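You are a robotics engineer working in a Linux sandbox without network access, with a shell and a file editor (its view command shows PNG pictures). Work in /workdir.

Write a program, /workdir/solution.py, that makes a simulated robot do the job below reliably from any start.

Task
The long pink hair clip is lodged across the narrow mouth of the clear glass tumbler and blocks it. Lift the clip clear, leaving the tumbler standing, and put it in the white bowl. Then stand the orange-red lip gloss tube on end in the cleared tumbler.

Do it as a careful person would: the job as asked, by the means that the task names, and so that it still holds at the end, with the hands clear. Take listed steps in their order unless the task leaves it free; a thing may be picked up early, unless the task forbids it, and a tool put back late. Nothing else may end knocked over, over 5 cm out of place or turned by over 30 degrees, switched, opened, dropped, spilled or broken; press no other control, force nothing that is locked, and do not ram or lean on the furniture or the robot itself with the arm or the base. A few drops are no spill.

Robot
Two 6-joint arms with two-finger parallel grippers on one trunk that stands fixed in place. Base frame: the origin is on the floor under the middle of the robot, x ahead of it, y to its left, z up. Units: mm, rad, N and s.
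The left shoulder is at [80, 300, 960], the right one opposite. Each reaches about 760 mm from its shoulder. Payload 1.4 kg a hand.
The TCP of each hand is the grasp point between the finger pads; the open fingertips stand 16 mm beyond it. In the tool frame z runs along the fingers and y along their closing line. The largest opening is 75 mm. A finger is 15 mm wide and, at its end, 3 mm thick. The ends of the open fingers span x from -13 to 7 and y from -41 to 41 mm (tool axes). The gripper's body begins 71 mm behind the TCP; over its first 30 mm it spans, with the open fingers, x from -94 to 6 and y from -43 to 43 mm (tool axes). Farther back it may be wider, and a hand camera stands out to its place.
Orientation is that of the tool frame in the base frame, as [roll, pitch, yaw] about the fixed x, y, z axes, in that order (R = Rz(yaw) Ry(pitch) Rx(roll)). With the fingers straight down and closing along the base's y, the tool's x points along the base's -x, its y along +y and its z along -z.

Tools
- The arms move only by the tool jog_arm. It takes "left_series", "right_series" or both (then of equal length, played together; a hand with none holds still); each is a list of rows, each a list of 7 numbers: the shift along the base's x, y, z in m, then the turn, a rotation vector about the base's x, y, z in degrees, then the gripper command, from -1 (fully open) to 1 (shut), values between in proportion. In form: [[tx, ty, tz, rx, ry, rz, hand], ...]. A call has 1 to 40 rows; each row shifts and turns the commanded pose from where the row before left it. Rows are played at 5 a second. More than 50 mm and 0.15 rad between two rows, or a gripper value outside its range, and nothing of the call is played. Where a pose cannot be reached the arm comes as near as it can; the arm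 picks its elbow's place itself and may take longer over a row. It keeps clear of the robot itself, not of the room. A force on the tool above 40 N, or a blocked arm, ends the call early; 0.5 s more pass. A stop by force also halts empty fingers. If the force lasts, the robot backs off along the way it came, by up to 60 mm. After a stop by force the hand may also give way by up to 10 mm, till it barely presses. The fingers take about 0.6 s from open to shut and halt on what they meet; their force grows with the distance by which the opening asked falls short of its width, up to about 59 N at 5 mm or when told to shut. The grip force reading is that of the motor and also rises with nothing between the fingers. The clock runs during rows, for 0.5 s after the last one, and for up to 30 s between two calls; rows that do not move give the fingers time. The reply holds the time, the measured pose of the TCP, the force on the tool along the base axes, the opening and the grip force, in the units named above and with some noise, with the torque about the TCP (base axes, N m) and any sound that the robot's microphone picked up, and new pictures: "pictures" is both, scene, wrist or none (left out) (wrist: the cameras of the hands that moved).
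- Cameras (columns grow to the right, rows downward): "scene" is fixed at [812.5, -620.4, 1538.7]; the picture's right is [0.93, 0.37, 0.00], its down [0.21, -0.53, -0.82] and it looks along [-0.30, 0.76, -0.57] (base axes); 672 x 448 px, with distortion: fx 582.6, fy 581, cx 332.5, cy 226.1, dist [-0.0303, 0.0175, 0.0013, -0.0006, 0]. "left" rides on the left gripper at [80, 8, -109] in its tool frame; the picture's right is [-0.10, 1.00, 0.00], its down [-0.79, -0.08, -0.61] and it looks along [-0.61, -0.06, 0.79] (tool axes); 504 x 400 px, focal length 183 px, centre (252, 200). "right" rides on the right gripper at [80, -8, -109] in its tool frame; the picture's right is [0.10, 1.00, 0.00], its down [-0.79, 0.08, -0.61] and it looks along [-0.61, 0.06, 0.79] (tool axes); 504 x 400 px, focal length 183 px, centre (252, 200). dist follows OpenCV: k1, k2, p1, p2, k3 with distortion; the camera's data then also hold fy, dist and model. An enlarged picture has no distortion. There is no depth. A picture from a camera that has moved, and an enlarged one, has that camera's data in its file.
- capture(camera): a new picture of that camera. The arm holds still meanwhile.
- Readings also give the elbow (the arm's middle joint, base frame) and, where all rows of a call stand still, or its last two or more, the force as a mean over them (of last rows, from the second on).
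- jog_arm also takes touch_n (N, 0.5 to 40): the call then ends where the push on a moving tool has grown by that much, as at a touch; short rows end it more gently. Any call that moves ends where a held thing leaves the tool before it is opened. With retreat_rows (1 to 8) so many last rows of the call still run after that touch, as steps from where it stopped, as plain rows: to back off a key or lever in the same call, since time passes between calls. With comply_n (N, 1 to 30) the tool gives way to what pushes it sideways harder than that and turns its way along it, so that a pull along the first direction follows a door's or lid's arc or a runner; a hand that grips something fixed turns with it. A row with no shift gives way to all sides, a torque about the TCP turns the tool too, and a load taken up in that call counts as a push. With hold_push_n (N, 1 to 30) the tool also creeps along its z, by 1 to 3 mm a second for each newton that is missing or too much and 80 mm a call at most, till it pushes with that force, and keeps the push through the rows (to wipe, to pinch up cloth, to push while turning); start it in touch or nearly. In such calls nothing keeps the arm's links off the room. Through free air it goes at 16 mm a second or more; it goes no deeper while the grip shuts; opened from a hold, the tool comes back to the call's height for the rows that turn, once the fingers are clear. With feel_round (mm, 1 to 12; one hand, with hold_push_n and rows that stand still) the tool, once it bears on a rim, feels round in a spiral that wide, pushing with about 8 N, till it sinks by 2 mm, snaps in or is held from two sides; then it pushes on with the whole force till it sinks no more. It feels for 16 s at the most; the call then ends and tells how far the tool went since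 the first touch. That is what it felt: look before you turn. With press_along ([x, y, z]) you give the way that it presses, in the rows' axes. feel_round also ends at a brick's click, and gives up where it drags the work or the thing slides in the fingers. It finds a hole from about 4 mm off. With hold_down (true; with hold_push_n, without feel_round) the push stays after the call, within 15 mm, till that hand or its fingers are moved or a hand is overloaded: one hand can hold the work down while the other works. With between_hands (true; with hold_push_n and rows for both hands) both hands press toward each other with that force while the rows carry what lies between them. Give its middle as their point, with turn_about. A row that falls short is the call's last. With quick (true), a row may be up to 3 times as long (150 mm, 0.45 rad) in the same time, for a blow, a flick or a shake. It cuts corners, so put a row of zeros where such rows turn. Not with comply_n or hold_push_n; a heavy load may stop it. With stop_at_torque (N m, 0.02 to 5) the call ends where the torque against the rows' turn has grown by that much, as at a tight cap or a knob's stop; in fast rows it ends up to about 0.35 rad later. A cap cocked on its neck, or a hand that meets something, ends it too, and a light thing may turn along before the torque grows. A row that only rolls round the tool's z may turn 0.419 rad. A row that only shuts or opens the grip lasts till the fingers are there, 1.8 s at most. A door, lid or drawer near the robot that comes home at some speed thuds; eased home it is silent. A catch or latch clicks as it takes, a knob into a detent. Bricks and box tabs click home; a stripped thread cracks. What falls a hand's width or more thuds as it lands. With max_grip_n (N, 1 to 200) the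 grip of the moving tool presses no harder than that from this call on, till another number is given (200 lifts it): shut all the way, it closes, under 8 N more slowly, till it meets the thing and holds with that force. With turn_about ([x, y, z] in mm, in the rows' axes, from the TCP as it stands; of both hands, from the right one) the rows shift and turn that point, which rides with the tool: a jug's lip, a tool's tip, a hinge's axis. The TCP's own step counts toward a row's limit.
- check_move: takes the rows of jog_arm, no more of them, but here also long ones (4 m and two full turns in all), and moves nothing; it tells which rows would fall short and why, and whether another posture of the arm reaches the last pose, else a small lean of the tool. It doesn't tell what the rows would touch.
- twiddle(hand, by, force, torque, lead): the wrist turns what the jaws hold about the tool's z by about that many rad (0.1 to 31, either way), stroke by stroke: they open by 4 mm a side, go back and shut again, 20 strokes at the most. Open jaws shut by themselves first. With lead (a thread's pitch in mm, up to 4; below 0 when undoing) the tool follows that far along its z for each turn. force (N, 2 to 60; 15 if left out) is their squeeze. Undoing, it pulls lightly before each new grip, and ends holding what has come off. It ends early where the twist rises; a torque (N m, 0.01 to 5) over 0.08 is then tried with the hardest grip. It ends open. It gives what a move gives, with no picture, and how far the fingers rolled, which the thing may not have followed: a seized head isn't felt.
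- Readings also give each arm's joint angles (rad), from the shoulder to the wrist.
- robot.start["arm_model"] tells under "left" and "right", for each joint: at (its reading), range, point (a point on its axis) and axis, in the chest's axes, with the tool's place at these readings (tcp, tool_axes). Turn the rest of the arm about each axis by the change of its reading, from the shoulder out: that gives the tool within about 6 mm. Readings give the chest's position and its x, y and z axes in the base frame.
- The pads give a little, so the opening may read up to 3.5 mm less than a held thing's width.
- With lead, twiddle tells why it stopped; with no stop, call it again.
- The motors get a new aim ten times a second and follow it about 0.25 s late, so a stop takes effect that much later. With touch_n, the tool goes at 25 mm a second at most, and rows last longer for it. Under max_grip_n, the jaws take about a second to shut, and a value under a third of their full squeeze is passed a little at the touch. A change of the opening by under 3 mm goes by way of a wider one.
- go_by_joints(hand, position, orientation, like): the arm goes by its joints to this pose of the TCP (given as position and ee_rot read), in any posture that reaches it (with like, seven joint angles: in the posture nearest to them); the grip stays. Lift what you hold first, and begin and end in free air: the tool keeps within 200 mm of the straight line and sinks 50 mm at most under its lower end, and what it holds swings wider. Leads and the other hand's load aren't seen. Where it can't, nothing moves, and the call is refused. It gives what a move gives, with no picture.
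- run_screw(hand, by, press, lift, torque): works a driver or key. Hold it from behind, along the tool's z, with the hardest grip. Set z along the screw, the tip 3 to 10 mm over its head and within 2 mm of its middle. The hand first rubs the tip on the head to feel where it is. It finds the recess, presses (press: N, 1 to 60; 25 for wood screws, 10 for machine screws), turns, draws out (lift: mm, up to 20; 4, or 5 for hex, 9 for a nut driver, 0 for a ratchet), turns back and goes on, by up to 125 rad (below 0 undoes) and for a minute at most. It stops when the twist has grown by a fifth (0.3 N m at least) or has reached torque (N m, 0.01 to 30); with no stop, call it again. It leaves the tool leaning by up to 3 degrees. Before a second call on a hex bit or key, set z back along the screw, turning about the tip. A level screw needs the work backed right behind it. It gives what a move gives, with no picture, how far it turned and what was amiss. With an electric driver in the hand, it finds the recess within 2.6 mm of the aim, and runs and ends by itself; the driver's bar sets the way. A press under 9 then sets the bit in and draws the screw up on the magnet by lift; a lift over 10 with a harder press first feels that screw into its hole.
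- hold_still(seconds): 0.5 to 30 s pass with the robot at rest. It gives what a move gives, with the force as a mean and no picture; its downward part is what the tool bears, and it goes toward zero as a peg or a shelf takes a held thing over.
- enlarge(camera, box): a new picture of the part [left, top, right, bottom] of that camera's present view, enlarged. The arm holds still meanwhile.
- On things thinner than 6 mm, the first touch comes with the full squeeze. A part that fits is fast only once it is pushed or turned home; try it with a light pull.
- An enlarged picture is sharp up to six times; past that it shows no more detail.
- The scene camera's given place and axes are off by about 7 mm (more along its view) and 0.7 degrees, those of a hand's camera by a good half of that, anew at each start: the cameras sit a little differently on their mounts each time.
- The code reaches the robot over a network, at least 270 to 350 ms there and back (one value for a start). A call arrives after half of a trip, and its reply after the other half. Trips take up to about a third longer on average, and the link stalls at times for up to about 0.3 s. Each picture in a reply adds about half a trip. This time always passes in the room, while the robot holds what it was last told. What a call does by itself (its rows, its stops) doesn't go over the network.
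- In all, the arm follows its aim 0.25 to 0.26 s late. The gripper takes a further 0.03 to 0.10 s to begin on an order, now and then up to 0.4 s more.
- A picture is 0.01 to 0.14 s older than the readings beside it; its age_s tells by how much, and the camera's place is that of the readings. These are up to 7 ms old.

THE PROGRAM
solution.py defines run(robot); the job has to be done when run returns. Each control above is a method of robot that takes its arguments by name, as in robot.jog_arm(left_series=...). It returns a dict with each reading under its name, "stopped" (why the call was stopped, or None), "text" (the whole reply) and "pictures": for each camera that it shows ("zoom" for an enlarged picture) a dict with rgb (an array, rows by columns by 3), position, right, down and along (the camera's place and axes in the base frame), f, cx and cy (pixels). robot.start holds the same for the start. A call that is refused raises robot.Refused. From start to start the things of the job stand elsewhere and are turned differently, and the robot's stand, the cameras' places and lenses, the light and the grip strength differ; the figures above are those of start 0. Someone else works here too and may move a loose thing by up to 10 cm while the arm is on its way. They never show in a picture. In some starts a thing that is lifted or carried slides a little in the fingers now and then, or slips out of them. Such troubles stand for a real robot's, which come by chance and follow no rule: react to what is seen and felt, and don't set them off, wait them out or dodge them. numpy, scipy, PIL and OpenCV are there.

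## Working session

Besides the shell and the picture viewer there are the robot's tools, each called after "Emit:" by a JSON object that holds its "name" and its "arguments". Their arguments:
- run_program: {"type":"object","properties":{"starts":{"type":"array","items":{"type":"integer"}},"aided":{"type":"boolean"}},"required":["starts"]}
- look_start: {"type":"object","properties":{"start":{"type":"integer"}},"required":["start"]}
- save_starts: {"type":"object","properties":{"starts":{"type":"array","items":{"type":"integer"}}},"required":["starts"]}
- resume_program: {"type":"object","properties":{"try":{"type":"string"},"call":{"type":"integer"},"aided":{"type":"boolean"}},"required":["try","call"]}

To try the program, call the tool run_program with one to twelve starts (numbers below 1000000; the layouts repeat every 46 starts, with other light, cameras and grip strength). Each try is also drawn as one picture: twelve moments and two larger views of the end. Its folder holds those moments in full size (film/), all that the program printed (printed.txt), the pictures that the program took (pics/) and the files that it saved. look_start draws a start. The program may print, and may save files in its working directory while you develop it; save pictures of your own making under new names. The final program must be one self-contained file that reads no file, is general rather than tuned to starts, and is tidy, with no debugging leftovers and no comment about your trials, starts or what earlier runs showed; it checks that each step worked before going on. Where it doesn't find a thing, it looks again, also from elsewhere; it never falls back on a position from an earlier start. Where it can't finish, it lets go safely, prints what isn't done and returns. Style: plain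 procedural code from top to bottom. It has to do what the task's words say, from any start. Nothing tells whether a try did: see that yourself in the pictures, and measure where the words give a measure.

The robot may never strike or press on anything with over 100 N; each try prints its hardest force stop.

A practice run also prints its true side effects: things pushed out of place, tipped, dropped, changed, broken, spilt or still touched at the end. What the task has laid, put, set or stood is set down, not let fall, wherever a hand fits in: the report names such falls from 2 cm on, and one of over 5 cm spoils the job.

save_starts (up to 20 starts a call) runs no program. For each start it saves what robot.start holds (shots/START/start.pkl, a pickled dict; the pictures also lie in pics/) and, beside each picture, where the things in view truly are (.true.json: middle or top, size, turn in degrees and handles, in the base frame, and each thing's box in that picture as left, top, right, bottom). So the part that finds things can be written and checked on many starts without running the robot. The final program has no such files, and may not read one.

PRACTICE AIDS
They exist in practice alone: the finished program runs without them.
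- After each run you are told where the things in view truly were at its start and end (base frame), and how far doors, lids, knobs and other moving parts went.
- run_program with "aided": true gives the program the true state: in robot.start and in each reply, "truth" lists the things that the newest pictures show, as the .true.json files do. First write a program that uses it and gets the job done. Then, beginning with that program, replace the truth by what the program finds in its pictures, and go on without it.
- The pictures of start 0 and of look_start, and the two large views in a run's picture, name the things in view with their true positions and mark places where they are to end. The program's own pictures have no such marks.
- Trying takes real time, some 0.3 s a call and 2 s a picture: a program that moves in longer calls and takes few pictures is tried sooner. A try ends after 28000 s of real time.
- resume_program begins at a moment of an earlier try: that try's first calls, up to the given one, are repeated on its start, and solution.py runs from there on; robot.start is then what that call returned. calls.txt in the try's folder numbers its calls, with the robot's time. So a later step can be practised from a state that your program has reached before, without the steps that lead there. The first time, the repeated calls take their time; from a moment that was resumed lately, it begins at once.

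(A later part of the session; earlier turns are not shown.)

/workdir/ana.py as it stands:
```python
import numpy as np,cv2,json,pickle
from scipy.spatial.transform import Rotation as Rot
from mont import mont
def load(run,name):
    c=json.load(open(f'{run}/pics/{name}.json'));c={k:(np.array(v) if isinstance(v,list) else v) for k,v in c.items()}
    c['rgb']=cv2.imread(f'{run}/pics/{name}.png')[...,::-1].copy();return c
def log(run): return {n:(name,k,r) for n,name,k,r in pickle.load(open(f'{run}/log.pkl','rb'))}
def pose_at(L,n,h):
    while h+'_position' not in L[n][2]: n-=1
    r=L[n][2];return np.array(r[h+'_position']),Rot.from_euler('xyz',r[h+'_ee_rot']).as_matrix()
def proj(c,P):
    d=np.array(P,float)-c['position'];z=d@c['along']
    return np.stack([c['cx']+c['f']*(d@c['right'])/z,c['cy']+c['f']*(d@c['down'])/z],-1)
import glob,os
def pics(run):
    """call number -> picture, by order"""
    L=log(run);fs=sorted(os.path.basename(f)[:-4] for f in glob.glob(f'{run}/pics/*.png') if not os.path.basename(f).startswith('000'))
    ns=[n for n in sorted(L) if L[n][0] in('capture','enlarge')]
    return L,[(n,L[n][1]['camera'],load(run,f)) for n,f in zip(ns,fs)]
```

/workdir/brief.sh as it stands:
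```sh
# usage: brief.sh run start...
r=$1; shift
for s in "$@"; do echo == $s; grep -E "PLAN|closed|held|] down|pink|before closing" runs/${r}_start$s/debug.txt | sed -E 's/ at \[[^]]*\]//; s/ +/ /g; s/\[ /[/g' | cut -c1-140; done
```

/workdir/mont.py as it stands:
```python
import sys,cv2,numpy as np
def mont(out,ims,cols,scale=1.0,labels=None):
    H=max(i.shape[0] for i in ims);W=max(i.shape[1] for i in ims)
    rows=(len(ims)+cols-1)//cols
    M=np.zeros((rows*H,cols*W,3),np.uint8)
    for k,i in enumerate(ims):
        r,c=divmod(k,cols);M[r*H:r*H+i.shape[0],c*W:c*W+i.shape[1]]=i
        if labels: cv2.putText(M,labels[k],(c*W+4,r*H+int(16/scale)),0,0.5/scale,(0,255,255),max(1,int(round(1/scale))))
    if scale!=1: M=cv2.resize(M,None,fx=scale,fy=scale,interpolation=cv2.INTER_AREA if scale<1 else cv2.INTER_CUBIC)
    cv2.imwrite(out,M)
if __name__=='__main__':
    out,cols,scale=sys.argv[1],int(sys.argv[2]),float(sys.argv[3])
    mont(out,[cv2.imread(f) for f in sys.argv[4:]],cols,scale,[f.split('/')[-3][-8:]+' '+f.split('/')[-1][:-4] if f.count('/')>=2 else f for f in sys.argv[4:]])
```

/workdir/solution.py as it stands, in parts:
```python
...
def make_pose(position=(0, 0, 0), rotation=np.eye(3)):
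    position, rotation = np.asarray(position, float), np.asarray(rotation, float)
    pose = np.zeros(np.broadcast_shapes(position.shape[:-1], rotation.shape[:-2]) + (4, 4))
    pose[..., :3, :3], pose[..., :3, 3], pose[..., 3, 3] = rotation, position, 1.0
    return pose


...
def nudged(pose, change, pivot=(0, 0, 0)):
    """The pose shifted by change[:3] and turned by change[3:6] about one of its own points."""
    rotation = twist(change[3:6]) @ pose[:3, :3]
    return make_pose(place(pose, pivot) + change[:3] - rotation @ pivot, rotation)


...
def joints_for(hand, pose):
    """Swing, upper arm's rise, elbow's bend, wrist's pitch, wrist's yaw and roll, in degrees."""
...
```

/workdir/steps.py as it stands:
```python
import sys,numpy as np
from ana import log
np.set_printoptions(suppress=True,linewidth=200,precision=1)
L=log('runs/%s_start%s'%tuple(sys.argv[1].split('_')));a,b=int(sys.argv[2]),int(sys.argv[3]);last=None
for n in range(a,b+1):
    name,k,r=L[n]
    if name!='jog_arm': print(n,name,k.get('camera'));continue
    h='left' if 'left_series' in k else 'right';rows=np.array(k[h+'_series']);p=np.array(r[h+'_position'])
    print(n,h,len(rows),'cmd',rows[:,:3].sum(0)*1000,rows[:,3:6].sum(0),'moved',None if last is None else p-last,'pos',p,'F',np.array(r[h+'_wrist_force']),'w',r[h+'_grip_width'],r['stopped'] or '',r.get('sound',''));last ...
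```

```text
truly, at the end (base frame, mm): banana hair clip middle [716.0, 58.0, 856.0], turned 73.0 degrees; mixing dish middle [706.0, 61.0, 843.0], turned -33.0 degrees; lip gloss tube middle [622.0, 258.0, 862.0], turned -159.0 degrees; tumbler middle [627.0, 255.0, 866.0], turned 156.0 degrees; lip gloss tube cap middle [622.0, 258.0, 902.0], turned -159.0 degrees; fitness watch middle [655.0, -225.0, 829.0], turned -120.0 degrees; charging puck middle [653.0, -228.0, 823.0], turned 180.0 degrees; watch cord middle [741.0, -284.0, 877.0]; soap bar middle [745.0, -426.0, 834.0], turned -72.0 degrees; blush case lid middle [776.0, -285.0, 868.0], turned to -0.0 degrees (shut 0.0, open 110.0); end vanity drawer middle [653.0, 342.0, 687.0], slid to 0.0 (shut 0.0, open 330.0); shallow vanity drawer middle [654.0, -294.0, 687.0], slid to 0.0 (shut 0.0, open 330.0); blush case middle [776.0, -285.0, 853.0], turned -80.0 degrees; balm tin lid middle [778.0, -284.0, 838.0], turned -120.0 degrees
truly, parts that move: banana hair clip clasp turns from 0 (shut) to 100 (open) degrees: -0 at the start, -0 to -0 on the way, -0 at the end; end vanity drawer slides from 0 (shut) to 330 (open) mm: 0 at the start, 0 to 0 on the way, 0 at the end; shallow vanity drawer slides from 0 (shut) to 330 (open) mm: 0 at the start, 0 to 0 on the way, 0 at the end; blush case lid turns from 0 (shut) to 110 (open) degrees: -0 at the start, -0 to -0 on the way, -0 at the end
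The hair clip lies in the bowl and the lip gloss tube stands in the tumbler.

start 65: the program ran to its end; ended at 166 s after 116 calls; force stops 0; side effects: none; picture: runs/012_start65/film.png
truly, at the start (base frame, mm): banana hair clip middle [566.0, 180.0, 922.0], turned 96.0 degrees; mixing dish middle [722.0, 85.0, 843.0], turned 142.0 degrees; lip gloss tube middle [740.0, -70.0, 850.0], turned -180.0 degrees; tumbler middle [571.0, 181.0, 866.0], turned 96.0 degrees; banana hair clip clasp middle [568.0, 185.0, 932.0], turned to -0.0 degrees (shut 0.0, open 100.0); fitness watch middle [705.0, -225.0, 829.0], turned -120.0 degrees; charging puck middle [703.0, -228.0, 823.0], turned 180.0 degrees; shallow vanity drawer middle [704.0, -294.0, 687.0], slid to 0.0 (shut 0.0, open 330.0); end vanity drawer middle [703.0, 342.0, 687.0], slid to 0.0 (shut 0.0, open 330.0); watch cord middle [791.0, -284.0, 877.0]; dark hair ribbon middle [287.0, 655.0, 1053.0], its own corners [[266.0, 639.0, 927.0], [301.0, 641.0, 925.0], [304.0, 682.0, 938.0], [271.0, 668.0, 935.0]], 12% lying open; lip gloss tube cap middle [740.0, -70.0, 890.0], turned -180.0 degrees; soap bar middle [795.0, -426.0, 834.0], turned -72.0 degrees; blush case lid middle [826.0, -285.0, 868.0], turned to -0.0 degrees (shut 0.0, open 110.0); blush case middle [826.0, -285.0, 853.0], turned -80.0 degrees; balm tin lid middle [828.0, -284.0, 838.0], turned -120.0 degrees
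truly, at the end (base frame, mm): banana hair clip middle [734.0, 75.0, 857.0], turned 73.0 degrees; mixing dish middle [722.0, 85.0, 843.0], turned 142.0 degrees; lip gloss tube middle [569.0, 184.0, 862.0], turned -165.0 degrees; tumbler middle [571.0, 181.0, 866.0], turned 96.0 degrees; lip gloss tube cap middle [569.0, 184.0, 902.0], turned -165.0 degrees; dark hair ribbon middle [287.0, 655.0, 1053.0], its own corners [[266.0, 639.0, 927.0], [301.0, 641.0, 925.0], [304.0, 682.0, 938.0], [271.0, 668.0, 935.0]], 12% lying open; tiger hair ribbon middle [218.0, 645.0, 1094.0], its own corners [[181.0, 646.0, 1012.0], [243.0, 636.0, 1006.0], [246.0, 637.0, 1022.0], [190.0, 676.0, 1020.0]], 13% lying open; black hair ribbon middle [303.0, 539.0, 1326.0], its own corners [[267.0, 543.0, 1215.0], [310.0, 537.0, 1208.0], [333.0, 545.0, 1233.0], [285.0, 537.0, 1226.0]], 7% lying open; fitness watch middle [705.0, -225.0, 829.0], turned -120.0 degrees; charging puck middle [703.0, -228.0, 823.0], turned 180.0 degrees; floral hair ribbon middle [231.0, 537.0, 1316.0], its own corners [[189.0, 543.0, 1187.0], [253.0, 524.0, 1179.0], [274.0, 545.0, 1225.0], [203.0, 534.0, 1215.0]], 7% lying open; cat figurine middle [422.0, 698.0, 1152.0], turned 0.0 degrees; pillar candle middle [372.0, 706.0, 1171.0], turned -180.0 degrees; rose hair ribbon middle [153.0, 540.0, 1301.0], its own corners [[107.0, 545.0, 1154.0], [168.0, 534.0, 1144.0], [200.0, 558.0, 1205.0], [136.0, 537.0, 1188.0]], 7% lying open; watch cord middle [791.0, -284.0, 877.0]; toadstool figurine middle [488.0, 721.0, 1167.0], turned 0.0 degrees
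truly, parts that move: banana hair clip clasp turns from 0 (shut) to 100 (open) degrees: -0 at the start, -0 to -0 on the way, -0 at the end; shallow vanity drawer slides from 0 (shut) to 330 (open) mm: 0 at the start, 0 to 0 on the way, 0 at the end; end vanity drawer slides from 0 (shut) to 330 (open) mm: 0 at the start, 0 to 0 on the way, 0 at the end; blush case lid turns from 0 (shut) to 110 (open) degrees: -0 at the start, -0 to -0 on the way, -0 at the end
The hair clip lies in the bowl and the lip gloss tube stands in the tumbler.

start 66: the program ran to its end; ended at 156 s after 104 calls; force stops 0; side effects: none; picture: runs/012_start66/film.png
truly, at the start (base frame, mm): banana hair clip middle [525.0, 247.0, 922.0], turned -47.0 degrees; mixing dish middle [687.0, 241.0, 843.0], turned -27.0 degrees; lip gloss tube middle [690.0, -20.0, 850.0], turned -180.0 degrees; tumbler middle [521.0, 244.0, 866.0], turned -47.0 degrees; banana hair clip clasp middle [526.0, 242.0, 932.0], turned to -0.0 degrees (shut 0.0, open 100.0); fitness watch middle [655.0, -175.0, 829.0], turned -120.0 degrees; charging puck middle [653.0, -178.0, 823.0], turned 180.0 degrees; shallow vanity drawer middle [654.0, -244.0, 687.0], slid to 0.0 (shut 0.0, open 330.0); end vanity drawer middle [653.0, 392.0, 687.0], slid to 0.0 (shut 0.0, open 330.0); watch cord middle [741.0, -234.0, 877.0]; soap bar middle [745.0, -376.0, 834.0], turned -72.0 degrees; blush case lid middle [776.0, -235.0, 868.0], turned to -0.0 degrees (shut 0.0, open 110.0); blush case middle [776.0, -235.0, 853.0], turned -80.0 degrees; balm tin lid middle [778.0, -234.0, 838.0], turned -120.0 degrees; balm tin middle [778.0, -234.0, 830.0], turned -120.0 degrees; lip gloss tube cap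 middle [690.0, -20.0, 890.0], turned -180.0 degrees
truly, at the end (base frame, mm): banana hair clip middle [695.0, 233.0, 856.0], turned -127.0 degrees; mixing dish middle [687.0, 241.0, 843.0], turned -26.0 degrees; lip gloss tube middle [510.0, 245.0, 862.0], turned -163.0 degrees; tumbler middle [521.0, 244.0, 866.0], turned -47.0 degrees; lip gloss tube cap middle [510.0, 245.0, 902.0], turned -163.0 degrees; banana hair clip clasp middle [687.0, 234.0, 863.0], turned to -0.0 degrees (shut 0.0, open 100.0); fitness watch middle [655.0, -175.0, 829.0], turned -120.0 degrees; charging puck middle [653.0, -178.0, 823.0], turned 180.0 degrees; watch cord middle [741.0, -234.0, 877.0]; dark hair ribbon middle [237.0, 705.0, 1053.0], its own corners [[216.0, 689.0, 927.0], [251.0, 691.0, 925.0], [254.0, 732.0, 938.0], [221.0, 718.0, 935.0]], 12% lying open; soap bar middle [745.0, -376.0, 834.0], turned -72.0 degrees; black hair ribbon middle [253.0, 589.0, 1326.0], its own corners [[217.0, 593.0, 1215.0], [260.0, 587.0, 1208.0], [283.0, 595.0, 1233.0], [235.0, 587.0, 1226.0]], 7% lying open; tiger hair ribbon middle [168.0, 695.0, 1094.0], its own corners [[131.0, 696.0, 1012.0], [193.0, 686.0, 1006.0], [196.0, 687.0, 1022.0], [140.0, 726.0, 1020.0]], 13% lying open; end vanity drawer middle [653.0, 392.0, 687.0], slid to 0.0 (shut 0.0, open 330.0); blush case lid middle [776.0, -235.0, 868.0], turned to -0.0 degrees (shut 0.0, open 110.0); shallow vanity drawer middle [654.0, -244.0, 687.0], slid to 0.0 (shut 0.0, open 330.0)
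truly, parts that move: banana hair clip clasp turns from 0 (shut) to 100 (open) degrees: -0 at the start, -0 to -0 on the way, -0 at the end; shallow vanity drawer slides from 0 (shut) to 330 (open) mm: 0 at the start, 0 to 0 on the way, 0 at the end; end vanity drawer slides from 0 (shut) to 330 (open) mm: 0 at the start, 0 to 0 on the way, 0 at the end; blush case lid turns from 0 (shut) to 110 (open) degrees: -0 at the start, -0 to -0 on the way, -0 at the end
The hair clip lies in the bowl and the lip gloss tube stands in the tumbler.

start 67: the program ran to its end; ended at 149 s after 104 calls; force stops 0; side effects: none; picture: runs/012_start67/film.png
truly, at the start (base frame, mm): banana hair clip middle [526.0, 270.0, 922.0], turned 77.0 degrees; mixing dish middle [616.0, 110.0, 843.0], turned 42.0 degrees; lip gloss tube middle [690.0, -70.0, 850.0], turned -180.0 degrees; tumbler middle [531.0, 269.0, 866.0], turned 77.0 degrees; banana hair clip clasp middle [530.0, 274.0, 932.0], turned to -0.0 degrees (shut 0.0, open 100.0); fitness watch middle [655.0, -225.0, 829.0], turned -120.0 degrees; charging puck middle [653.0, -228.0, 823.0], turned 180.0 degrees; shallow vanity drawer middle [654.0, -294.0, 687.0], slid to 0.0 (shut 0.0, open 330.0); end vanity drawer middle [653.0, 342.0, 687.0], slid to 0.0 (shut 0.0, open 330.0); watch cord middle [741.0, -284.0, 877.0]; lip gloss tube cap middle [690.0, -70.0, 890.0], turned -180.0 degrees; blush case lid middle [776.0, -285.0, 868.0], turned to -0.0 degrees (shut 0.0, open 110.0); blush case middle [776.0, -285.0, 853.0], turned -80.0 degrees; balm tin lid middle [778.0, -284.0, 838.0], turned -120.0 degrees; balm tin middle [778.0, -284.0, 830.0], turned -120.0 degrees; dark hair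 ribbon middle [237.0, 655.0, 1053.0], its own corners [[216.0, 639.0, 927.0], [251.0, 641.0, 925.0], [254.0, 682.0, 938.0], [221.0, 668.0, 935.0]], 12% lying open
truly, at the end (base frame, mm): banana hair clip middle [630.0, 110.0, 856.0], turned 95.0 degrees; mixing dish middle [617.0, 109.0, 843.0], turned 41.0 degrees; lip gloss tube middle [531.0, 273.0, 862.0], turned 173.0 degrees; tumbler middle [531.0, 269.0, 866.0], turned 77.0 degrees; lip gloss tube cap middle [531.0, 273.0, 902.0], turned 173.0 degrees; banana hair clip clasp middle [627.0, 115.0, 866.0], turned to -0.0 degrees (shut 0.0, open 100.0); fitness watch middle [655.0, -225.0, 829.0], turned -120.0 degrees; charging puck middle [653.0, -228.0, 823.0], turned 180.0 degrees; dark hair ribbon middle [237.0, 655.0, 1053.0], its own corners [[216.0, 639.0, 927.0], [251.0, 641.0, 925.0], [254.0, 682.0, 938.0], [221.0, 668.0, 935.0]], 12% lying open; watch cord middle [741.0, -284.0, 877.0]; tiger hair ribbon middle [168.0, 645.0, 1094.0], its own corners [[131.0, 646.0, 1012.0], [193.0, 636.0, 1006.0], [196.0, 637.0, 1022.0], [140.0, 676.0, 1020.0]], 13% lying open; cat figurine middle [372.0, 698.0, 1152.0], turned 0.0 degrees; black hair ribbon middle [253.0, 539.0, 1326.0], its own corners [[217.0, 543.0, 1215.0], [260.0, 537.0, 1208.0], [283.0, 545.0, 1233.0], [235.0, 537.0, 1226.0]], 7% lying open; end vanity drawer middle [653.0, 342.0, 687.0], slid to 0.0 (shut 0.0, open 330.0); sheep figurine middle [515.0, 699.0, 1137.0], turned 0.0 degrees; pillar candle middle [322.0, 706.0, 1171.0], turned -180.0 degrees
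truly, parts that move: banana hair clip clasp turns from 0 (shut) to 100 (open) degrees: -0 at the start, -0 to -0 on the way, -0 at the end; shallow vanity drawer slides from 0 (shut) to 330 (open) mm: 0 at the start, 0 to 0 on the way, 0 at the end; end vanity drawer slides from 0 (shut) to 330 (open) mm: 0 at the start, 0 to 0 on the way, 0 at the end; blush case lid turns from 0 (shut) to 110 (open) degrees: -0 at the start, -0 to -0 on the way, -0 at the end
The hair clip lies in the bowl and the lip gloss tube stands in the tumbler.

start 68: the program ran to its end; ended at 146 s after 103 calls; force stops 0; side effects: none; picture: runs/012_start68/film.png
truly, at the start (base frame, mm): banana hair clip middle [582.0, 246.0, 922.0], turned -84.0 degrees; mixing dish middle [530.0, 45.0, 843.0], turned -83.0 degrees; lip gloss tube middle [690.0, -70.0, 850.0], turned -180.0 degrees; tumbler middle [577.0, 246.0, 866.0], turned -84.0 degrees; banana hair clip clasp middle [580.0, 242.0, 932.0], turned to -0.0 degrees (shut 0.0, open 100.0); fitness watch middle [655.0, -225.0, 829.0], turned -120.0 degrees; charging puck middle [653.0, -228.0, 823.0], turned 180.0 degrees; shallow vanity drawer middle [654.0, -294.0, 687.0], slid to 0.0 (shut 0.0, open 330.0); end vanity drawer middle [653.0, 342.0, 687.0], slid to 0.0 (shut 0.0, open 330.0); watch cord middle [741.0, -284.0, 877.0]; lip gloss tube cap middle [690.0, -70.0, 890.0], turned -180.0 degrees; soap bar middle [745.0, -426.0, 834.0], turned -72.0 degrees; blush case lid middle [776.0, -285.0, 868.0], turned to -0.0 degrees (shut 0.0, open 110.0); blush case middle [776.0, -285.0, 853.0], turned -80.0 degrees; balm tin lid middle [778.0, -284.0, 838.0], turned -120.0 degrees; balm tin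 middle [778.0, -284.0, 830.0], turned -120.0 degrees
truly, at the end (base frame, mm): banana hair clip middle [540.0, 48.0, 856.0], turned -77.0 degrees; mixing dish middle [530.0, 46.0, 843.0], turned -84.0 degrees; lip gloss tube middle [573.0, 248.0, 862.0], turned 177.0 degrees; tumbler middle [577.0, 246.0, 866.0], turned -84.0 degrees; lip gloss tube cap middle [573.0, 248.0, 902.0], turned 177.0 degrees; banana hair clip clasp middle [534.0, 42.0, 863.0], turned to -0.0 degrees (shut 0.0, open 100.0); fitness watch middle [655.0, -225.0, 829.0], turned -120.0 degrees; dark hair ribbon middle [237.0, 655.0, 1053.0], its own corners [[216.0, 639.0, 927.0], [251.0, 641.0, 925.0], [254.0, 682.0, 938.0], [221.0, 668.0, 935.0]], 12% lying open; watch cord middle [741.0, -284.0, 877.0]; cat figurine middle [372.0, 698.0, 1152.0], turned 0.0 degrees; tiger hair ribbon middle [168.0, 645.0, 1094.0], its own corners [[131.0, 646.0, 1012.0], [193.0, 636.0, 1006.0], [196.0, 637.0, 1022.0], [140.0, 676.0, 1020.0]], 13% lying open; black hair ribbon middle [253.0, 539.0, 1326.0], its own corners [[217.0, 543.0, 1215.0], [260.0, 537.0, 1208.0], [283.0, 545.0, 1233.0], [235.0, 537.0, 1226.0]], 7% lying open; sheep figurine middle [515.0, 699.0, 1137.0], turned 0.0 degrees; end vanity drawer middle [653.0, 342.0, 687.0], slid to 0.0 (shut 0.0, open 330.0); pillar candle middle [322.0, 706.0, 1171.0], turned -180.0 degrees; floral hair ribbon middle [181.0, 537.0, 1316.0], its own corners [[139.0, 543.0, 1187.0], [203.0, 524.0, 1179.0], [224.0, 545.0, 1225.0], [153.0, 534.0, 1215.0]], 7% lying open
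truly, parts that move: banana hair clip clasp turns from 0 (shut) to 100 (open) degrees: -0 at the start, -0 to -0 on the way, -0 at the end; shallow vanity drawer slides from 0 (shut) to 330 (open) mm: 0 at the start, 0 to 0 on the way, 0 at the end; end vanity drawer slides from 0 (shut) to 330 (open) mm: 0 at the start, 0 to 0 on the way, 0 at the end; blush case lid turns from 0 (shut) to 110 (open) degrees: -0 at the start, -0 to -0 on the way, -0 at the end
The hair clip lies in the bowl and the lip gloss tube stands in the tumbler.

start 69: the program ran to its end; ended at 146 s after 102 calls; force stops 0; side effects: none; picture: runs/012_start69/film.png
truly, at the start (base frame, mm): banana hair clip middle [625.0, 336.0, 922.0], turned -115.0 degrees; mixing dish middle [516.0, 155.0, 843.0], turned 107.0 degrees; lip gloss tube middle [690.0, -70.0, 850.0], turned -180.0 degrees; tumbler middle [620.0, 338.0, 866.0], turned -115.0 degrees; banana hair clip clasp middle [620.0, 333.0, 932.0], turned to -0.0 degrees (shut 0.0, open 100.0); fitness watch middle [655.0, -225.0, 829.0], turned -120.0 degrees; charging puck middle [653.0, -228.0, 823.0], turned 180.0 degrees; shallow vanity drawer middle [654.0, -294.0, 687.0], slid to 0.0 (shut 0.0, open 330.0); end vanity drawer middle [653.0, 342.0, 687.0], slid to 0.0 (shut 0.0, open 330.0); watch cord middle [741.0, -284.0, 877.0]; lip gloss tube cap middle [690.0, -70.0, 890.0], turned -180.0 degrees; blush case lid middle [776.0, -285.0, 868.0], turned to -0.0 degrees (shut 0.0, open 110.0); blush case middle [776.0, -285.0, 853.0], turned -80.0 degrees; balm tin lid middle [778.0, -284.0, 838.0], turned -120.0 degrees; balm tin middle [778.0, -284.0, 830.0], turned -120.0 degrees; dark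 hair ribbon middle [237.0, 655.0, 1053.0], its own corners [[216.0, 639.0, 927.0], [251.0, 641.0, 925.0], [254.0, 682.0, 938.0], [221.0, 668.0, 935.0]], 12% lying open
truly, at the end (base frame, mm): banana hair clip middle [526.0, 147.0, 856.0], turned -130.0 degrees; mixing dish middle [516.0, 155.0, 843.0], turned 105.0 degrees; lip gloss tube middle [617.0, 343.0, 862.0], turned 177.0 degrees; tumbler middle [620.0, 338.0, 866.0], turned -115.0 degrees; lip gloss tube cap middle [617.0, 343.0, 902.0], turned 177.0 degrees; banana hair clip clasp middle [518.0, 148.0, 863.0], turned to -0.0 degrees (shut 0.0, open 100.0); fitness watch middle [655.0, -225.0, 829.0], turned -120.0 degrees; charging puck middle [653.0, -228.0, 823.0], turned 180.0 degrees; dark hair ribbon middle [237.0, 655.0, 1053.0], its own corners [[216.0, 639.0, 927.0], [251.0, 641.0, 925.0], [254.0, 682.0, 938.0], [221.0, 668.0, 935.0]], 12% lying open; tiger hair ribbon middle [168.0, 645.0, 1094.0], its own corners [[131.0, 646.0, 1012.0], [193.0, 636.0, 1006.0], [196.0, 637.0, 1022.0], [140.0, 676.0, 1020.0]], 13% lying open; watch cord middle [741.0, -284.0, 877.0]; cat figurine middle [372.0, 698.0, 1152.0], turned 0.0 degrees; black hair ribbon middle [253.0, 539.0, 1326.0], its own corners [[217.0, 543.0, 1215.0], [260.0, 537.0, 1208.0], [283.0, 545.0, 1233.0], [235.0, 537.0, 1226.0]], 7% lying open; pillar candle middle [322.0, 706.0, 1171.0], turned -180.0 degrees; sheep figurine middle [515.0, 699.0, 1137.0], turned 0.0 degrees; floral hair ribbon middle [181.0, 537.0, 1316.0], its own corners [[139.0, 543.0, 1187.0], [203.0, 524.0, 1179.0], [224.0, 545.0, 1225.0], [153.0, 534.0, 1215.0]], 7% lying open
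truly, parts that move: banana hair clip clasp turns from 0 (shut) to 100 (open) degrees: -0 at the start, -0 to -0 on the way, -0 at the end; shallow vanity drawer slides from 0 (shut) to 330 (open) mm: 0 at the start, 0 to 0 on the way, 0 at the end; end vanity drawer slides from 0 (shut) to 330 (open) mm: 0 at the start, 0 to 0 on the way, 0 at the end; blush case lid turns from 0 (shut) to 110 (open) degrees: -0 at the start, -0 to -0 on the way, -0 at the end
The hair clip lies in the bowl and the lip gloss tube stands in the tumbler.

start 71: the program ran to its end; ended at 149 s after 100 calls; force stops 0; side effects: none; picture: runs/012_start71/film.png
truly, at the start (base frame, mm): banana hair clip middle [579.0, 324.0, 922.0], turned -101.0 degrees; mixing dish middle [568.0, 92.0, 843.0], turned 87.0 degrees; lip gloss tube middle [740.0, -20.0, 850.0], turned -180.0 degrees; tumbler middle [574.0, 325.0, 866.0], turned -101.0 degrees; banana hair clip clasp middle [575.0, 320.0, 932.0], turned to -0.0 degrees (shut 0.0, open 100.0); fitness watch middle [705.0, -175.0, 829.0], turned -120.0 degrees; charging puck middle [703.0, -178.0, 823.0], turned 180.0 degrees; shallow vanity drawer middle [704.0, -244.0, 687.0], slid to 0.0 (shut 0.0, open 330.0); end vanity drawer middle [703.0, 392.0, 687.0], slid to 0.0 (shut 0.0, open 330.0); washcloth middle [142.0, -592.0, 825.0], its own corners [[290.0, -535.0, 823.0], [10.0, -510.0, 823.0], [8.0, -516.0, 829.0], [287.0, -540.0, 829.0]], 53% lying open; watch cord middle [791.0, -234.0, 877.0]; soap bar middle [795.0, -376.0, 834.0], turned -72.0 degrees; blush case lid middle [826.0, -235.0, 868.0], turned to -0.0 degrees (shut 0.0, open 110.0); blush case middle [826.0, -235.0, 853.0],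 turned -80.0 degrees; balm tin lid middle [828.0, -234.0, 838.0], turned -120.0 degrees; balm tin middle [828.0, -234.0, 830.0], turned -120.0 degrees
truly, at the end (base frame, mm): banana hair clip middle [577.0, 98.0, 856.0], turned -66.0 degrees; mixing dish middle [568.0, 93.0, 843.0], turned 86.0 degrees; lip gloss tube middle [574.0, 329.0, 862.0], turned 170.0 degrees; tumbler middle [574.0, 325.0, 866.0], turned -101.0 degrees; lip gloss tube cap middle [574.0, 329.0, 902.0], turned 170.0 degrees; banana hair clip clasp middle [573.0, 91.0, 863.0], turned to -0.0 degrees (shut 0.0, open 100.0); washcloth middle [142.0, -592.0, 825.0], its own corners [[290.0, -535.0, 823.0], [10.0, -510.0, 823.0], [8.0, -516.0, 829.0], [287.0, -540.0, 829.0]], 53% lying open; fitness watch middle [705.0, -175.0, 829.0], turned -120.0 degrees; charging puck middle [703.0, -178.0, 823.0], turned 180.0 degrees
truly, parts that move: banana hair clip clasp turns from 0 (shut) to 100 (open) degrees: -0 at the start, -0 to -0 on the way, -0 at the end; shallow vanity drawer slides from 0 (shut) to 330 (open) mm: 0 at the start, 0 to 0 on the way, 0 at the end; end vanity drawer slides from 0 (shut) to 330 (open) mm: 0 at the start, 0 to 0 on the way, 0 at the end; blush case lid turns from 0 (shut) to 110 (open) degrees: -0 at the start, -0 to -0 on the way, -0 at the end
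The hair clip lies in the bowl and the lip gloss tube stands in the tumbler.

start 72: the program ran to its end; ended at 153 s after 109 calls; force stops 0; side effects: none; picture: runs/012_start72/film.png
truly, at the start (base frame, mm): banana hair clip middle [662.0, 281.0, 922.0], turned 36.0 degrees; mixing dish middle [647.0, 82.0, 843.0], turned 165.0 degrees; lip gloss tube middle [690.0, -70.0, 850.0], turned -180.0 degrees; tumbler middle [665.0, 277.0, 866.0], turned 36.0 degrees; fitness watch middle [655.0, -225.0, 829.0], turned -120.0 degrees; charging puck middle [653.0, -228.0, 823.0], turned 180.0 degrees; banana hair clip clasp middle [667.0, 282.0, 932.0], turned to -0.0 degrees (shut 0.0, open 100.0); shallow vanity drawer middle [654.0, -294.0, 687.0], slid to 0.0 (shut 0.0, open 330.0); end vanity drawer middle [653.0, 342.0, 687.0], slid to 0.0 (shut 0.0, open 330.0); watch cord middle [741.0, -284.0, 877.0]; lip gloss tube cap middle [690.0, -70.0, 890.0], turned -180.0 degrees; blush case lid middle [776.0, -285.0, 868.0], turned to -0.0 degrees (shut 0.0, open 110.0); blush case middle [776.0, -285.0, 853.0], turned -80.0 degrees; balm tin lid middle [778.0, -284.0, 838.0], turned -120.0 degrees; balm tin middle [778.0, -284.0, 830.0], turned -120.0 degrees; dark hair ribbon middle [237.0, 655.0, 1053.0], its own corners [[216.0, 639.0, 927.0], [251.0, 641.0, 925.0], [254.0, 682.0, 938.0], [221.0, 668.0, 935.0]], 12% lying open
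truly, at the end (base frame, mm): banana hair clip middle [657.0, 64.0, 856.0], turned 55.0 degrees; mixing dish middle [649.0, 74.0, 843.0], turned 154.0 degrees; lip gloss tube middle [667.0, 281.0, 862.0], turned 175.0 degrees; tumbler middle [665.0, 277.0, 866.0], turned 36.0 degrees; lip gloss tube cap middle [667.0, 281.0, 902.0], turned 175.0 degrees; fitness watch middle [655.0, -225.0, 829.0], turned -120.0 degrees; charging puck middle [653.0, -228.0, 823.0], turned 180.0 degrees; dark hair ribbon middle [237.0, 655.0, 1053.0], its own corners [[216.0, 639.0, 927.0], [251.0, 641.0, 925.0], [254.0, 682.0, 938.0], [221.0, 668.0, 935.0]], 12% lying open; tiger hair ribbon middle [168.0, 645.0, 1094.0], its own corners [[131.0, 646.0, 1012.0], [193.0, 636.0, 1006.0], [196.0, 637.0, 1022.0], [140.0, 676.0, 1020.0]], 13% lying open; cat figurine middle [372.0, 698.0, 1152.0], turned 0.0 degrees; watch cord middle [741.0, -284.0, 877.0]; banana hair clip clasp middle [657.0, 70.0, 866.0], turned to -0.0 degrees (shut 0.0, open 100.0); pillar candle middle [322.0, 706.0, 1171.0], turned -180.0 degrees; sheep figurine middle [515.0, 699.0, 1137.0], turned 0.0 degrees; toadstool figurine middle [438.0, 721.0, 1167.0], turned 0.0 degrees; soap bar middle [745.0, -426.0, 834.0], turned -72.0 degrees
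truly, parts that move: banana hair clip clasp turns from 0 (shut) to 100 (open) degrees: -0 at the start, -0 to -0 on the way, -0 at the end; shallow vanity drawer slides from 0 (shut) to 330 (open) mm: 0 at the start, 0 to 0 on the way, 0 at the end; end vanity drawer slides from 0 (shut) to 330 (open) mm: 0 at the start, 0 to 0 on the way, 0 at the end; blush case lid turns from 0 (shut) to 110 (open) degrees: -0 at the start, -0 to -0 on the way, -0 at the end
The hair clip lies in the bowl and the lip gloss tube stands in the tumbler.

start 74: the program ran to its end; ended at 170 s after 115 calls; force stops 0; side effects: none; picture: runs/012_start74/film.png
truly, at the start (base frame, mm): banana hair clip middle [508.0, 96.0, 922.0], turned 99.0 degrees; mixing dish middle [654.0, 70.0, 843.0], turned -90.0 degrees; lip gloss tube middle [690.0, -70.0, 850.0], turned -180.0 degrees; tumbler middle [513.0, 97.0, 866.0], turned 99.0 degrees; banana hair clip clasp middle [510.0, 101.0, 932.0], turned to -0.0 degrees (shut 0.0, open 100.0); fitness watch middle [655.0, -225.0, 829.0], turned -120.0 degrees; charging puck middle [653.0, -228.0, 823.0], turned 180.0 degrees; shallow vanity drawer middle [654.0, -294.0, 687.0], slid to 0.0 (shut 0.0, open 330.0); end vanity drawer middle [653.0, 342.0, 687.0], slid to 0.0 (shut 0.0, open 330.0); watch cord middle [741.0, -284.0, 877.0]; lip gloss tube cap middle [690.0, -70.0, 890.0], turned -180.0 degrees; soap bar middle [745.0, -426.0, 834.0], turned -72.0 degrees; blush case lid middle [776.0, -285.0, 868.0], turned to -0.0 degrees (shut 0.0, open 110.0); blush case middle [776.0, -285.0, 853.0], turned -80.0 degrees; balm tin lid middle [778.0, -284.0, 838.0], turned -120.0 degrees; balm tin middle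 [778.0, -284.0, 830.0], turned -120.0 degrees
truly, at the end (base frame, mm): banana hair clip middle [661.0, 62.0, 856.0], turned 42.0 degrees; mixing dish middle [654.0, 70.0, 843.0], turned -90.0 degrees; lip gloss tube middle [514.0, 99.0, 862.0], turned -177.0 degrees; tumbler middle [513.0, 97.0, 866.0], turned 99.0 degrees; lip gloss tube cap middle [514.0, 99.0, 902.0], turned -177.0 degrees; fitness watch middle [655.0, -225.0, 829.0], turned -120.0 degrees; charging puck middle [653.0, -228.0, 823.0], turned 180.0 degrees; dark hair ribbon middle [237.0, 655.0, 1053.0], its own corners [[216.0, 639.0, 927.0], [251.0, 641.0, 925.0], [254.0, 682.0, 938.0], [221.0, 668.0, 935.0]], 12% lying open; tiger hair ribbon middle [168.0, 645.0, 1094.0], its own corners [[131.0, 646.0, 1012.0], [193.0, 636.0, 1006.0], [196.0, 637.0, 1022.0], [140.0, 676.0, 1020.0]], 13% lying open; black hair ribbon middle [253.0, 539.0, 1326.0], its own corners [[217.0, 543.0, 1215.0], [260.0, 537.0, 1208.0], [283.0, 545.0, 1233.0], [235.0, 537.0, 1226.0]], 7% lying open; watch cord middle [741.0, -284.0, 877.0]; floral hair ribbon middle [181.0, 537.0, 1316.0], its own corners [[139.0, 543.0, 1187.0], [203.0, 524.0, 1179.0], [224.0, 545.0, 1225.0], [153.0, 534.0, 1215.0]], 7% lying open; soap bar middle [745.0, -426.0, 834.0], turned -72.0 degrees; sheep figurine middle [515.0, 699.0, 1137.0], turned 0.0 degrees; blush case lid middle [776.0, -285.0, 868.0], turned to -0.0 degrees (shut 0.0, open 110.0); shallow vanity drawer middle [654.0, -294.0, 687.0], slid to 0.0 (shut 0.0, open 330.0)
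truly, parts that move: banana hair clip clasp turns from 0 (shut) to 100 (open) degrees: -0 at the start, -0 to -0 on the way, -0 at the end; shallow vanity drawer slides from 0 (shut) to 330 (open) mm: 0 at the start, 0 to 0 on the way, 0 at the end; end vanity drawer slides from 0 (shut) to 330 (open) mm: 0 at the start, 0 to 0 on the way, 0 at the end; blush case lid turns from 0 (shut) to 110 (open) degrees: -0 at the start, -0 to -0 on the way, -0 at the end
The tumbler is not seen where it stood; looking for it.
The hair clip lies in the bowl and the lip gloss tube stands in the tumbler.
```

```bash
cd /workdir && bash brief.sh 012 60 63 72 57| grep -v "PLAN tube\|held.*w 2[4-7]"; python3 steps.py 012_60 1 103 | grep -B4 -A3 stopped | cut -c1-170
```

```text
== 60
[9 6s] PLAN clip left bowl 1.92 open 41 [0. -0. 6.] tilt 29 side 15 bend 55 | tilt 47 side 0 bend 68 [611. 152. 851.] [0. 22.]
[16 21s] PLAN clip left bowl 1.92 open 42 [0. -0. 4.] tilt 26 side 8 bend 49 | tilt 47 side 0 bend 74 [591. 147. 851.] [0. 22.]
[25 36s] before closing 11 lean 0.0 err [-7.7 3.6 -2.5] true tilt 0 foot 912.0 dyaw -1 off goal [-0.2 0.1 1.2] [0.3 -0.2 0.1]
[26 39s] closed 20.90 25.40
[30 44s] held 15 0.65 w 20.90 moved [0.9 -0.2 1. ] [2.4 -3.2 -1.5] lean 6.2 err [-9. 4. -1.8] true tilt 0 foot 949.0 dyaw -0
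[32 46s] held 18 0.58 w 20.90 moved [0.2 -0.1 0.6] [0.4 1. -0. ] lean 5.4 err [-8.9 3.9 -2.4] true tilt 0 foot 949.0 dyaw -1
[36 54s] held 22 0.74 w 21.00 moved [16.1 1.4 18.7] [1.4 -54.9 -0.7] lean 76.4 err [-7. 3.3 -1.9] true tilt 66 foot 875.0 dyaw 4
[39 61s] held 25 0.75 w 20.90 moved [-1.8 -0. -0.8] [-0.2 8.4 0.7] lean 38.7 err [13.9 0.9 8.7] true tilt 30 foot 861.0 dyaw 0
[51 76s] down 26 lean 48.2 err [-5.4 2.8 -6.3] true tilt 38 foot 833.0 dyaw 1 off goal [-1. -0.2 -5.4] [0.1 0.2 -0.1]
[60 87s] pink share left 0.64 lean 48.2 err [-19.8 4.3 3.7] true tilt 30 foot 824.0 dyaw -13
[70 104s] before closing 33 lean 0.0 err [-13.6 -1.6 2.5] true tilt 0 foot 820.0 off goal [0.5 0.8 0.1] [0.1 -0.1 0.3]
[71 106s] closed 25.90 26.40
[91 135s] down 42 lean 1.0 err [-22.9 3.6 1.5] true tilt 2 foot 832.0 off goal [0.9 0.3 1.5] [0.1 -1. 0.1]
[103 153s] pink share scene 0.63 lean 48.2 err [-27.3 0.6 3.7] true tilt 30 foot 824.0 dyaw -13
== 63
[9 5s] PLAN clip left bowl 3.10 open 42 [0. -0. 4.] tilt 26 side 8 bend 73 | tilt 56 side 0 bend 29 [740. 201. 857.] [0. 31.]
[16 20s] PLAN clip left bowl 3.78 open 42 [0. -0. 4.] tilt 36 side 8 bend 86 | tilt 57 side 0 bend 31 [740. 195. 857.] [0. 22.]
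[24 31s] before closing 11 lean 0.0 err [-2.1 -4.1 -3.2] true tilt 0 foot 912.0 dyaw 2 off goal [0. 0. -1.] [-0.1 0.1 -0. ]
[25 34s] closed 20.60 21.70
[29 38s] held 15 0.54 w 20.60 moved [-2. 0.7 -0.7] [4.1 -0.7 -2.6] lean 2.7 err [-2.5 -5.7 -1.2] true tilt 0 foot 948.0 dyaw 2
[31 41s] held 18 0.54 w 20.60 moved [-0.8 0.3 -0.7] [0.8 -1.7 -0.5] lean 2.9 err [-2. -5.9 -0.9] true tilt 0 foot 948.0 dyaw 2
[35 50s] held 22 0.54 w 20.80 moved [20.9 0. -4. ] [-0.8 -1.5 -1.2] lean 25.7 err [-14.7 -2. 0.1] true tilt 46 foot 907.0 dyaw 6
[48 66s] down 23 lean 30.9 err [-17.7 -3.2 -2. ] true tilt 51 foot 828.0 dyaw 6 off goal [-0.7 -0.5 -4.2] [0. 0.1 -0.1]
[57 76s] pink share left 0.42 lean 30.9 err [-13.6 -4.1 9. ] true tilt 35 foot 824.0 dyaw 5
[83 122s] before closing 37 lean 0.0 err [-0.5 -2. 1.3] true tilt 0 foot 820.0 off goal [0.9 -0.7 -0.1] [-0.4 -0.2 -0.3]
[84 125s] closed 25.20 27.20
[106 155s] down 46 lean 0.4 err [1.9 -2.3 0.8] true tilt 0 foot 832.0 off goal [2. -0.1 2.5] [-0. -0.4 0. ]
[118 172s] pink share scene 0.47 lean 30.9 err [-12.6 -2. 9. ] true tilt 35 foot 824.0 dyaw 5
== 72
[9 5s] PLAN clip left bowl 4.35 open 49 [3. -0. 11.] tilt 38 side 30 bend 36 | tilt 47 side 0 bend 37 [666. 70. 851.] [0. -22.]
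[16 20s] PLAN clip left bowl 4.07 open 49 [3. -0. 11.] tilt 38 side 30 bend 40 | tilt 47 side 0 bend 42 [659. 76. 850.] [0. -22.]
[26 37s] before closing 11 lean 0.0 err [0.2 1.9 -1.8] true tilt 0 foot 912.0 dyaw 0 off goal [-0.5 -0.2 -4.6] [-0.1 0.6 -0.1]
[27 40s] closed 21.20 20.90
[30 43s] held 15 0.66 w 21.30 moved [-0.3 0.6 1.2] [-1.4 -11.2 -0.6] lean 32.7 err [1. 0.3 -2.2] true tilt 27 foot 945.0 dyaw 2
[32 45s] held 18 0.76 w 21.30 moved [-0.9 0.4 0.7] [-0.5 -1.8 -0.9] lean 33.6 err [2.2 -0.3 -2.2] true tilt 27 foot 945.0 dyaw 4
[36 52s] held 22 0.78 w 21.30 moved [-0.4 0.4 -0.4] [-0.9 -0.9 -0.9] lean 31.5 err [1.9 -1.9 0.3] true tilt 25 foot 914.0 dyaw 6
[48 67s] down 23 lean 40.8 err [3. -0.4 -0.3] true tilt 33 foot 824.0 dyaw 6 off goal [2.7 0. -1. ] [-0.2 -0.7 0. ]
[58 78s] pink share left 0.47 lean 40.8 err [1.7 5. 1.7] true tilt 31 foot 824.0 dyaw 15
[72 100s] before closing 30 lean 0.0 err [3.3 -1.6 1.1] true tilt 0 foot 820.0 off goal [-0.4 0.5 -5.1] [0.2 0.4 -0.2]
[73 103s] closed 25.20 27.70
[97 135s] down 39 lean 1.1 err [3.2 -3.4 -0.8] true tilt 1 foot 832.0 off goal [1.7 -0.2 0.6] [0. -1.1 0. ]
[109 153s] pink share scene 0.63 lean 40.8 err [1.9 3.2 1.7] true tilt 31 foot 824.0 dyaw 15
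== 57
[9 6s] PLAN clip left bowl 6.89 open 40 [3. -0. 12.] tilt 41 side -22 bend 48 | tilt 59 side 14 bend 30 [714. 45. 861.] [14. -22.]
[16 21s] PLAN clip left bowl 6.25 open 46 [2. -0. 10.] tilt 39 side -15 bend 42 | tilt 59 side 14 bend 31 [712. 43. 860.] [14. -22.]
[24 36s] before closing 14 lean 0.0 err [-0.9 9.4 1.6] true tilt 0 foot 912.0 dyaw 2 off goal [0.3 0. -0.4] [0.1 0.1 0.2]
[25 38s] closed 21.00 22.00
[28 42s] held 18 0.54 w 21.00 moved [1. -0.3 0.1] [-1.9 -0.5 2.4] lean 11.7 err [-1.5 10.5 1.2] true tilt 1 foot 945.0 dyaw 3
[30 44s] held 21 0.49 w 21.00 moved [0.1 -1. -0.3] [-3.9 -0.5 2.8] lean 7.3 err [-1.1 10.2 1.6] true tilt 1 foot 945.0 dyaw 2
[34 54s] held 25 0.41 w 20.80 moved [0.5 -0.6 0.2] [-0.8 1.4 0.4] lean 36.5 err [-0.5 8.6 1.1] true tilt 38 foot 915.0 dyaw 0
[49 71s] down 26 lean 37.0 err [-0.4 10.6 0.5] true tilt 38 foot 835.0 dyaw 0 off goal [0.4 -1. -4.5] [-0. -0.4 -0.1]
[58 82s] pink share left 0.56 lean 37.0 err [-0.7 5.4 9.5] true tilt 31 foot 824.0 dyaw 11
[71 101s] before closing 33 lean 0.0 err [1.4 4.8 1.9] true tilt 0 foot 820.0 off goal [0.4 0.1 0.4] [0.1 0.2 0.1]
[72 104s] closed 26.50 27.20
[107 155s] before closing 47 lean 0.0 err [1.8 5. 1.3] true tilt 0 foot 820.0 off goal [-0.6 0.4 -5.3] [0.3 0.4 0. ]
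[108 158s] closed 25.60 27.00
[131 190s] down 56 lean 1.0 err [3.2 8. -3.3] true tilt 1 foot 832.0 off goal [1.5 -0.1 -2.5] [0.1 -1. -0.2]
[143 210s] pink share scene 0.61 lean 37.0 err [-0.5 4.1 9.5] true tilt 31 foot 824.0 dyaw 11
33 left 22 cmd [  31.2 -153.5  -12. ] [-14.2 -18.8  72. ] moved [  27.8 -152.5  -13.6] pos [596.5 136.6 951.6] F [-6.5  4.  -1.4] w 21.0  
34 enlarge left
35 left 2 cmd [0. 0. 0.] [0. 0. 0.] moved [ 0.  -0.1  0.1] pos [596.5 136.5 951.7] F [-5.5  2.3 -1.2] w 21.0  
36 enlarge left
37 left 18 cmd [-11.   19.9  29.7] [-30.7  24.8  13.6] moved [11.3 10.7 12.8] pos [607.8 147.2 964.5] F [ 3.6 -0.3 -1.2] w 20.9 stopped in row 18 (left hand): the force o
38 left 2 cmd [0. 0. 0.] [0. 0. 0.] moved [-17.    2.7 -38.8] pos [590.8 149.9 925.7] F [ 6.3 -1.2  0.8] w 20.9 stopped in row 2 (left hand): the force on the tool passed
39 enlarge left
40 left 8 cmd [-0.3  3.4 30.7] [ 3.1 -9.5  4.3] moved [ 4.4  4.8 38.4] pos [595.2 154.7 964.1] F [ 9.1 -1.9  2.6] w 20.8  
41 left 2 cmd [-5.4 -1.7 -5.6] [-0.6  1.4  0.6] moved [-6.5 -0.2 -9.6] pos [588.7 154.5 954.5] F [10.2 -2.3  1.5] w 20.8  
```

View /workdir/runs/012_start60/film.png

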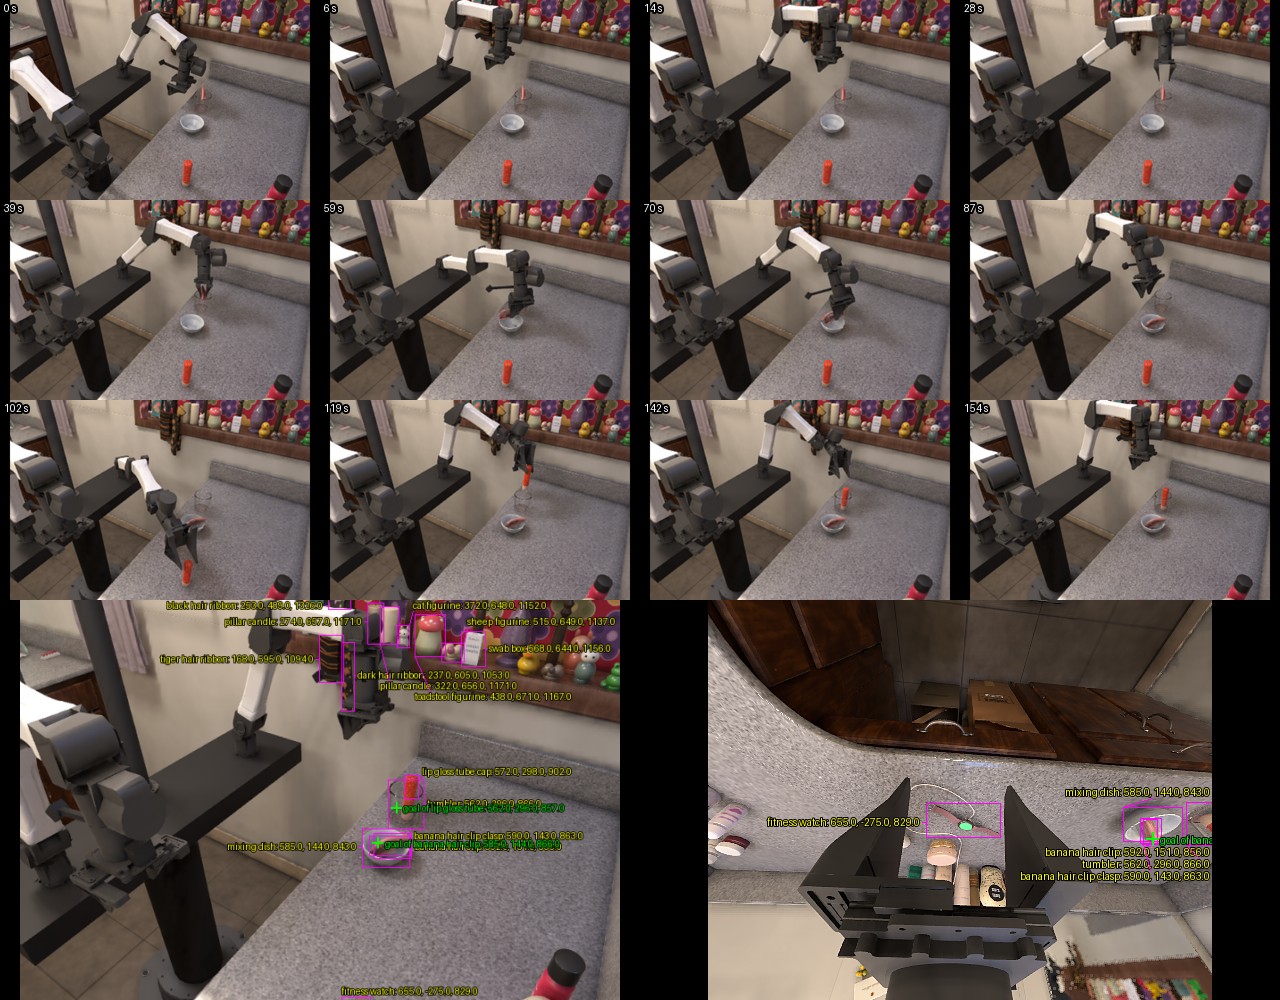

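```bash
cd /workdir && cat > wt3.py <<'EOF'
import sys,re,glob,numpy as np
from ana import log
import solution as S
np.set_printoptions(suppress=True,linewidth=200,precision=1)
D=[]
def P(r,h): return S.make_pose(r[h+'_position'],S.Rotation.from_euler('xyz',r[h+'_ee_rot']).as_matrix())
for run in sorted(glob.glob('runs/009*')+glob.glob('runs/01*')):
    L=log(run)
    for n,(name,k,r) in L.items():
        if name=='jog_arm':
            h='left' if 'left_series' in k else 'right'
            j=S.joints_for(h,P(r,h));D.append((j[2],np.linalg.norm(r[h+'_wrist_force']),j[4]))
            if run.endswith('012_start60') and 35<=n<=41:
                p=P(last,h)
                bends=[]
                for row in k[h+'_series']:
                    p=S.nudged(p,np.r_[np.array(row[:3])*1000,row[3:6]]);bends.append(S.joints_for(h,p)[2])
                print(n,j,np.array(bends).round())
            last=r
D=np.array(D)
for a,b in zip((0,15,20,25,30,35,40,50,70),(15,20,25,30,35,40,50,70,150)):
    m=(D[:,0]>=a)&(D[:,0]<b)
    if m.any(): print(a,b,m.sum(),np.percentile(D[m,1],[50,90,100]))
EOF
python3 wt3.py; grep "release cost" runs/012_start60/debug.txt
```

```text
35 [-21.6  53.4  58.1  42.5  21.6 -23. ] [58. 58.]
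37 [-10.3  32.7  13.4  80.4  -7.4 -44.4] [58. 56. 54. 51. 48. 43. 39. 34. 29. 24. 19. 14. 10.  6.  3.  1.  0.  1.]
38 [-10.3  31.1  17.5  81.9  -7.5 -44.4] [13. 13.]
40 [-11.8  46.4  39.   65.5  -0.4 -46.9] [19. 23. 27. 32. 35. 38. 40. 41.]
41 [-11.8  47.1  41.8  64.8  -0.5 -47.7] [40. 41.]
0 15 91 [ 3.4  8.1 13.4]
15 20 51 [ 6.6 13.6 16.4]
20 25 101 [ 7.4 14.6 18.8]
25 30 177 [ 6.  14.6 18.6]
30 35 259 [ 5.4 12.3 17.9]
35 40 238 [ 5.8 12.4 16.5]
40 50 512 [ 5.  10.6 15.9]
50 70 423 [ 3.7  8.2 13.7]
70 150 455 [2.7 5.2 9.8]
[32 46s] release cost 0.88
[36 54s] release cost 8.74
[39 61s] release cost 2.59
[75 112s] release cost 0.00
[80 121s] release cost 0.00
```

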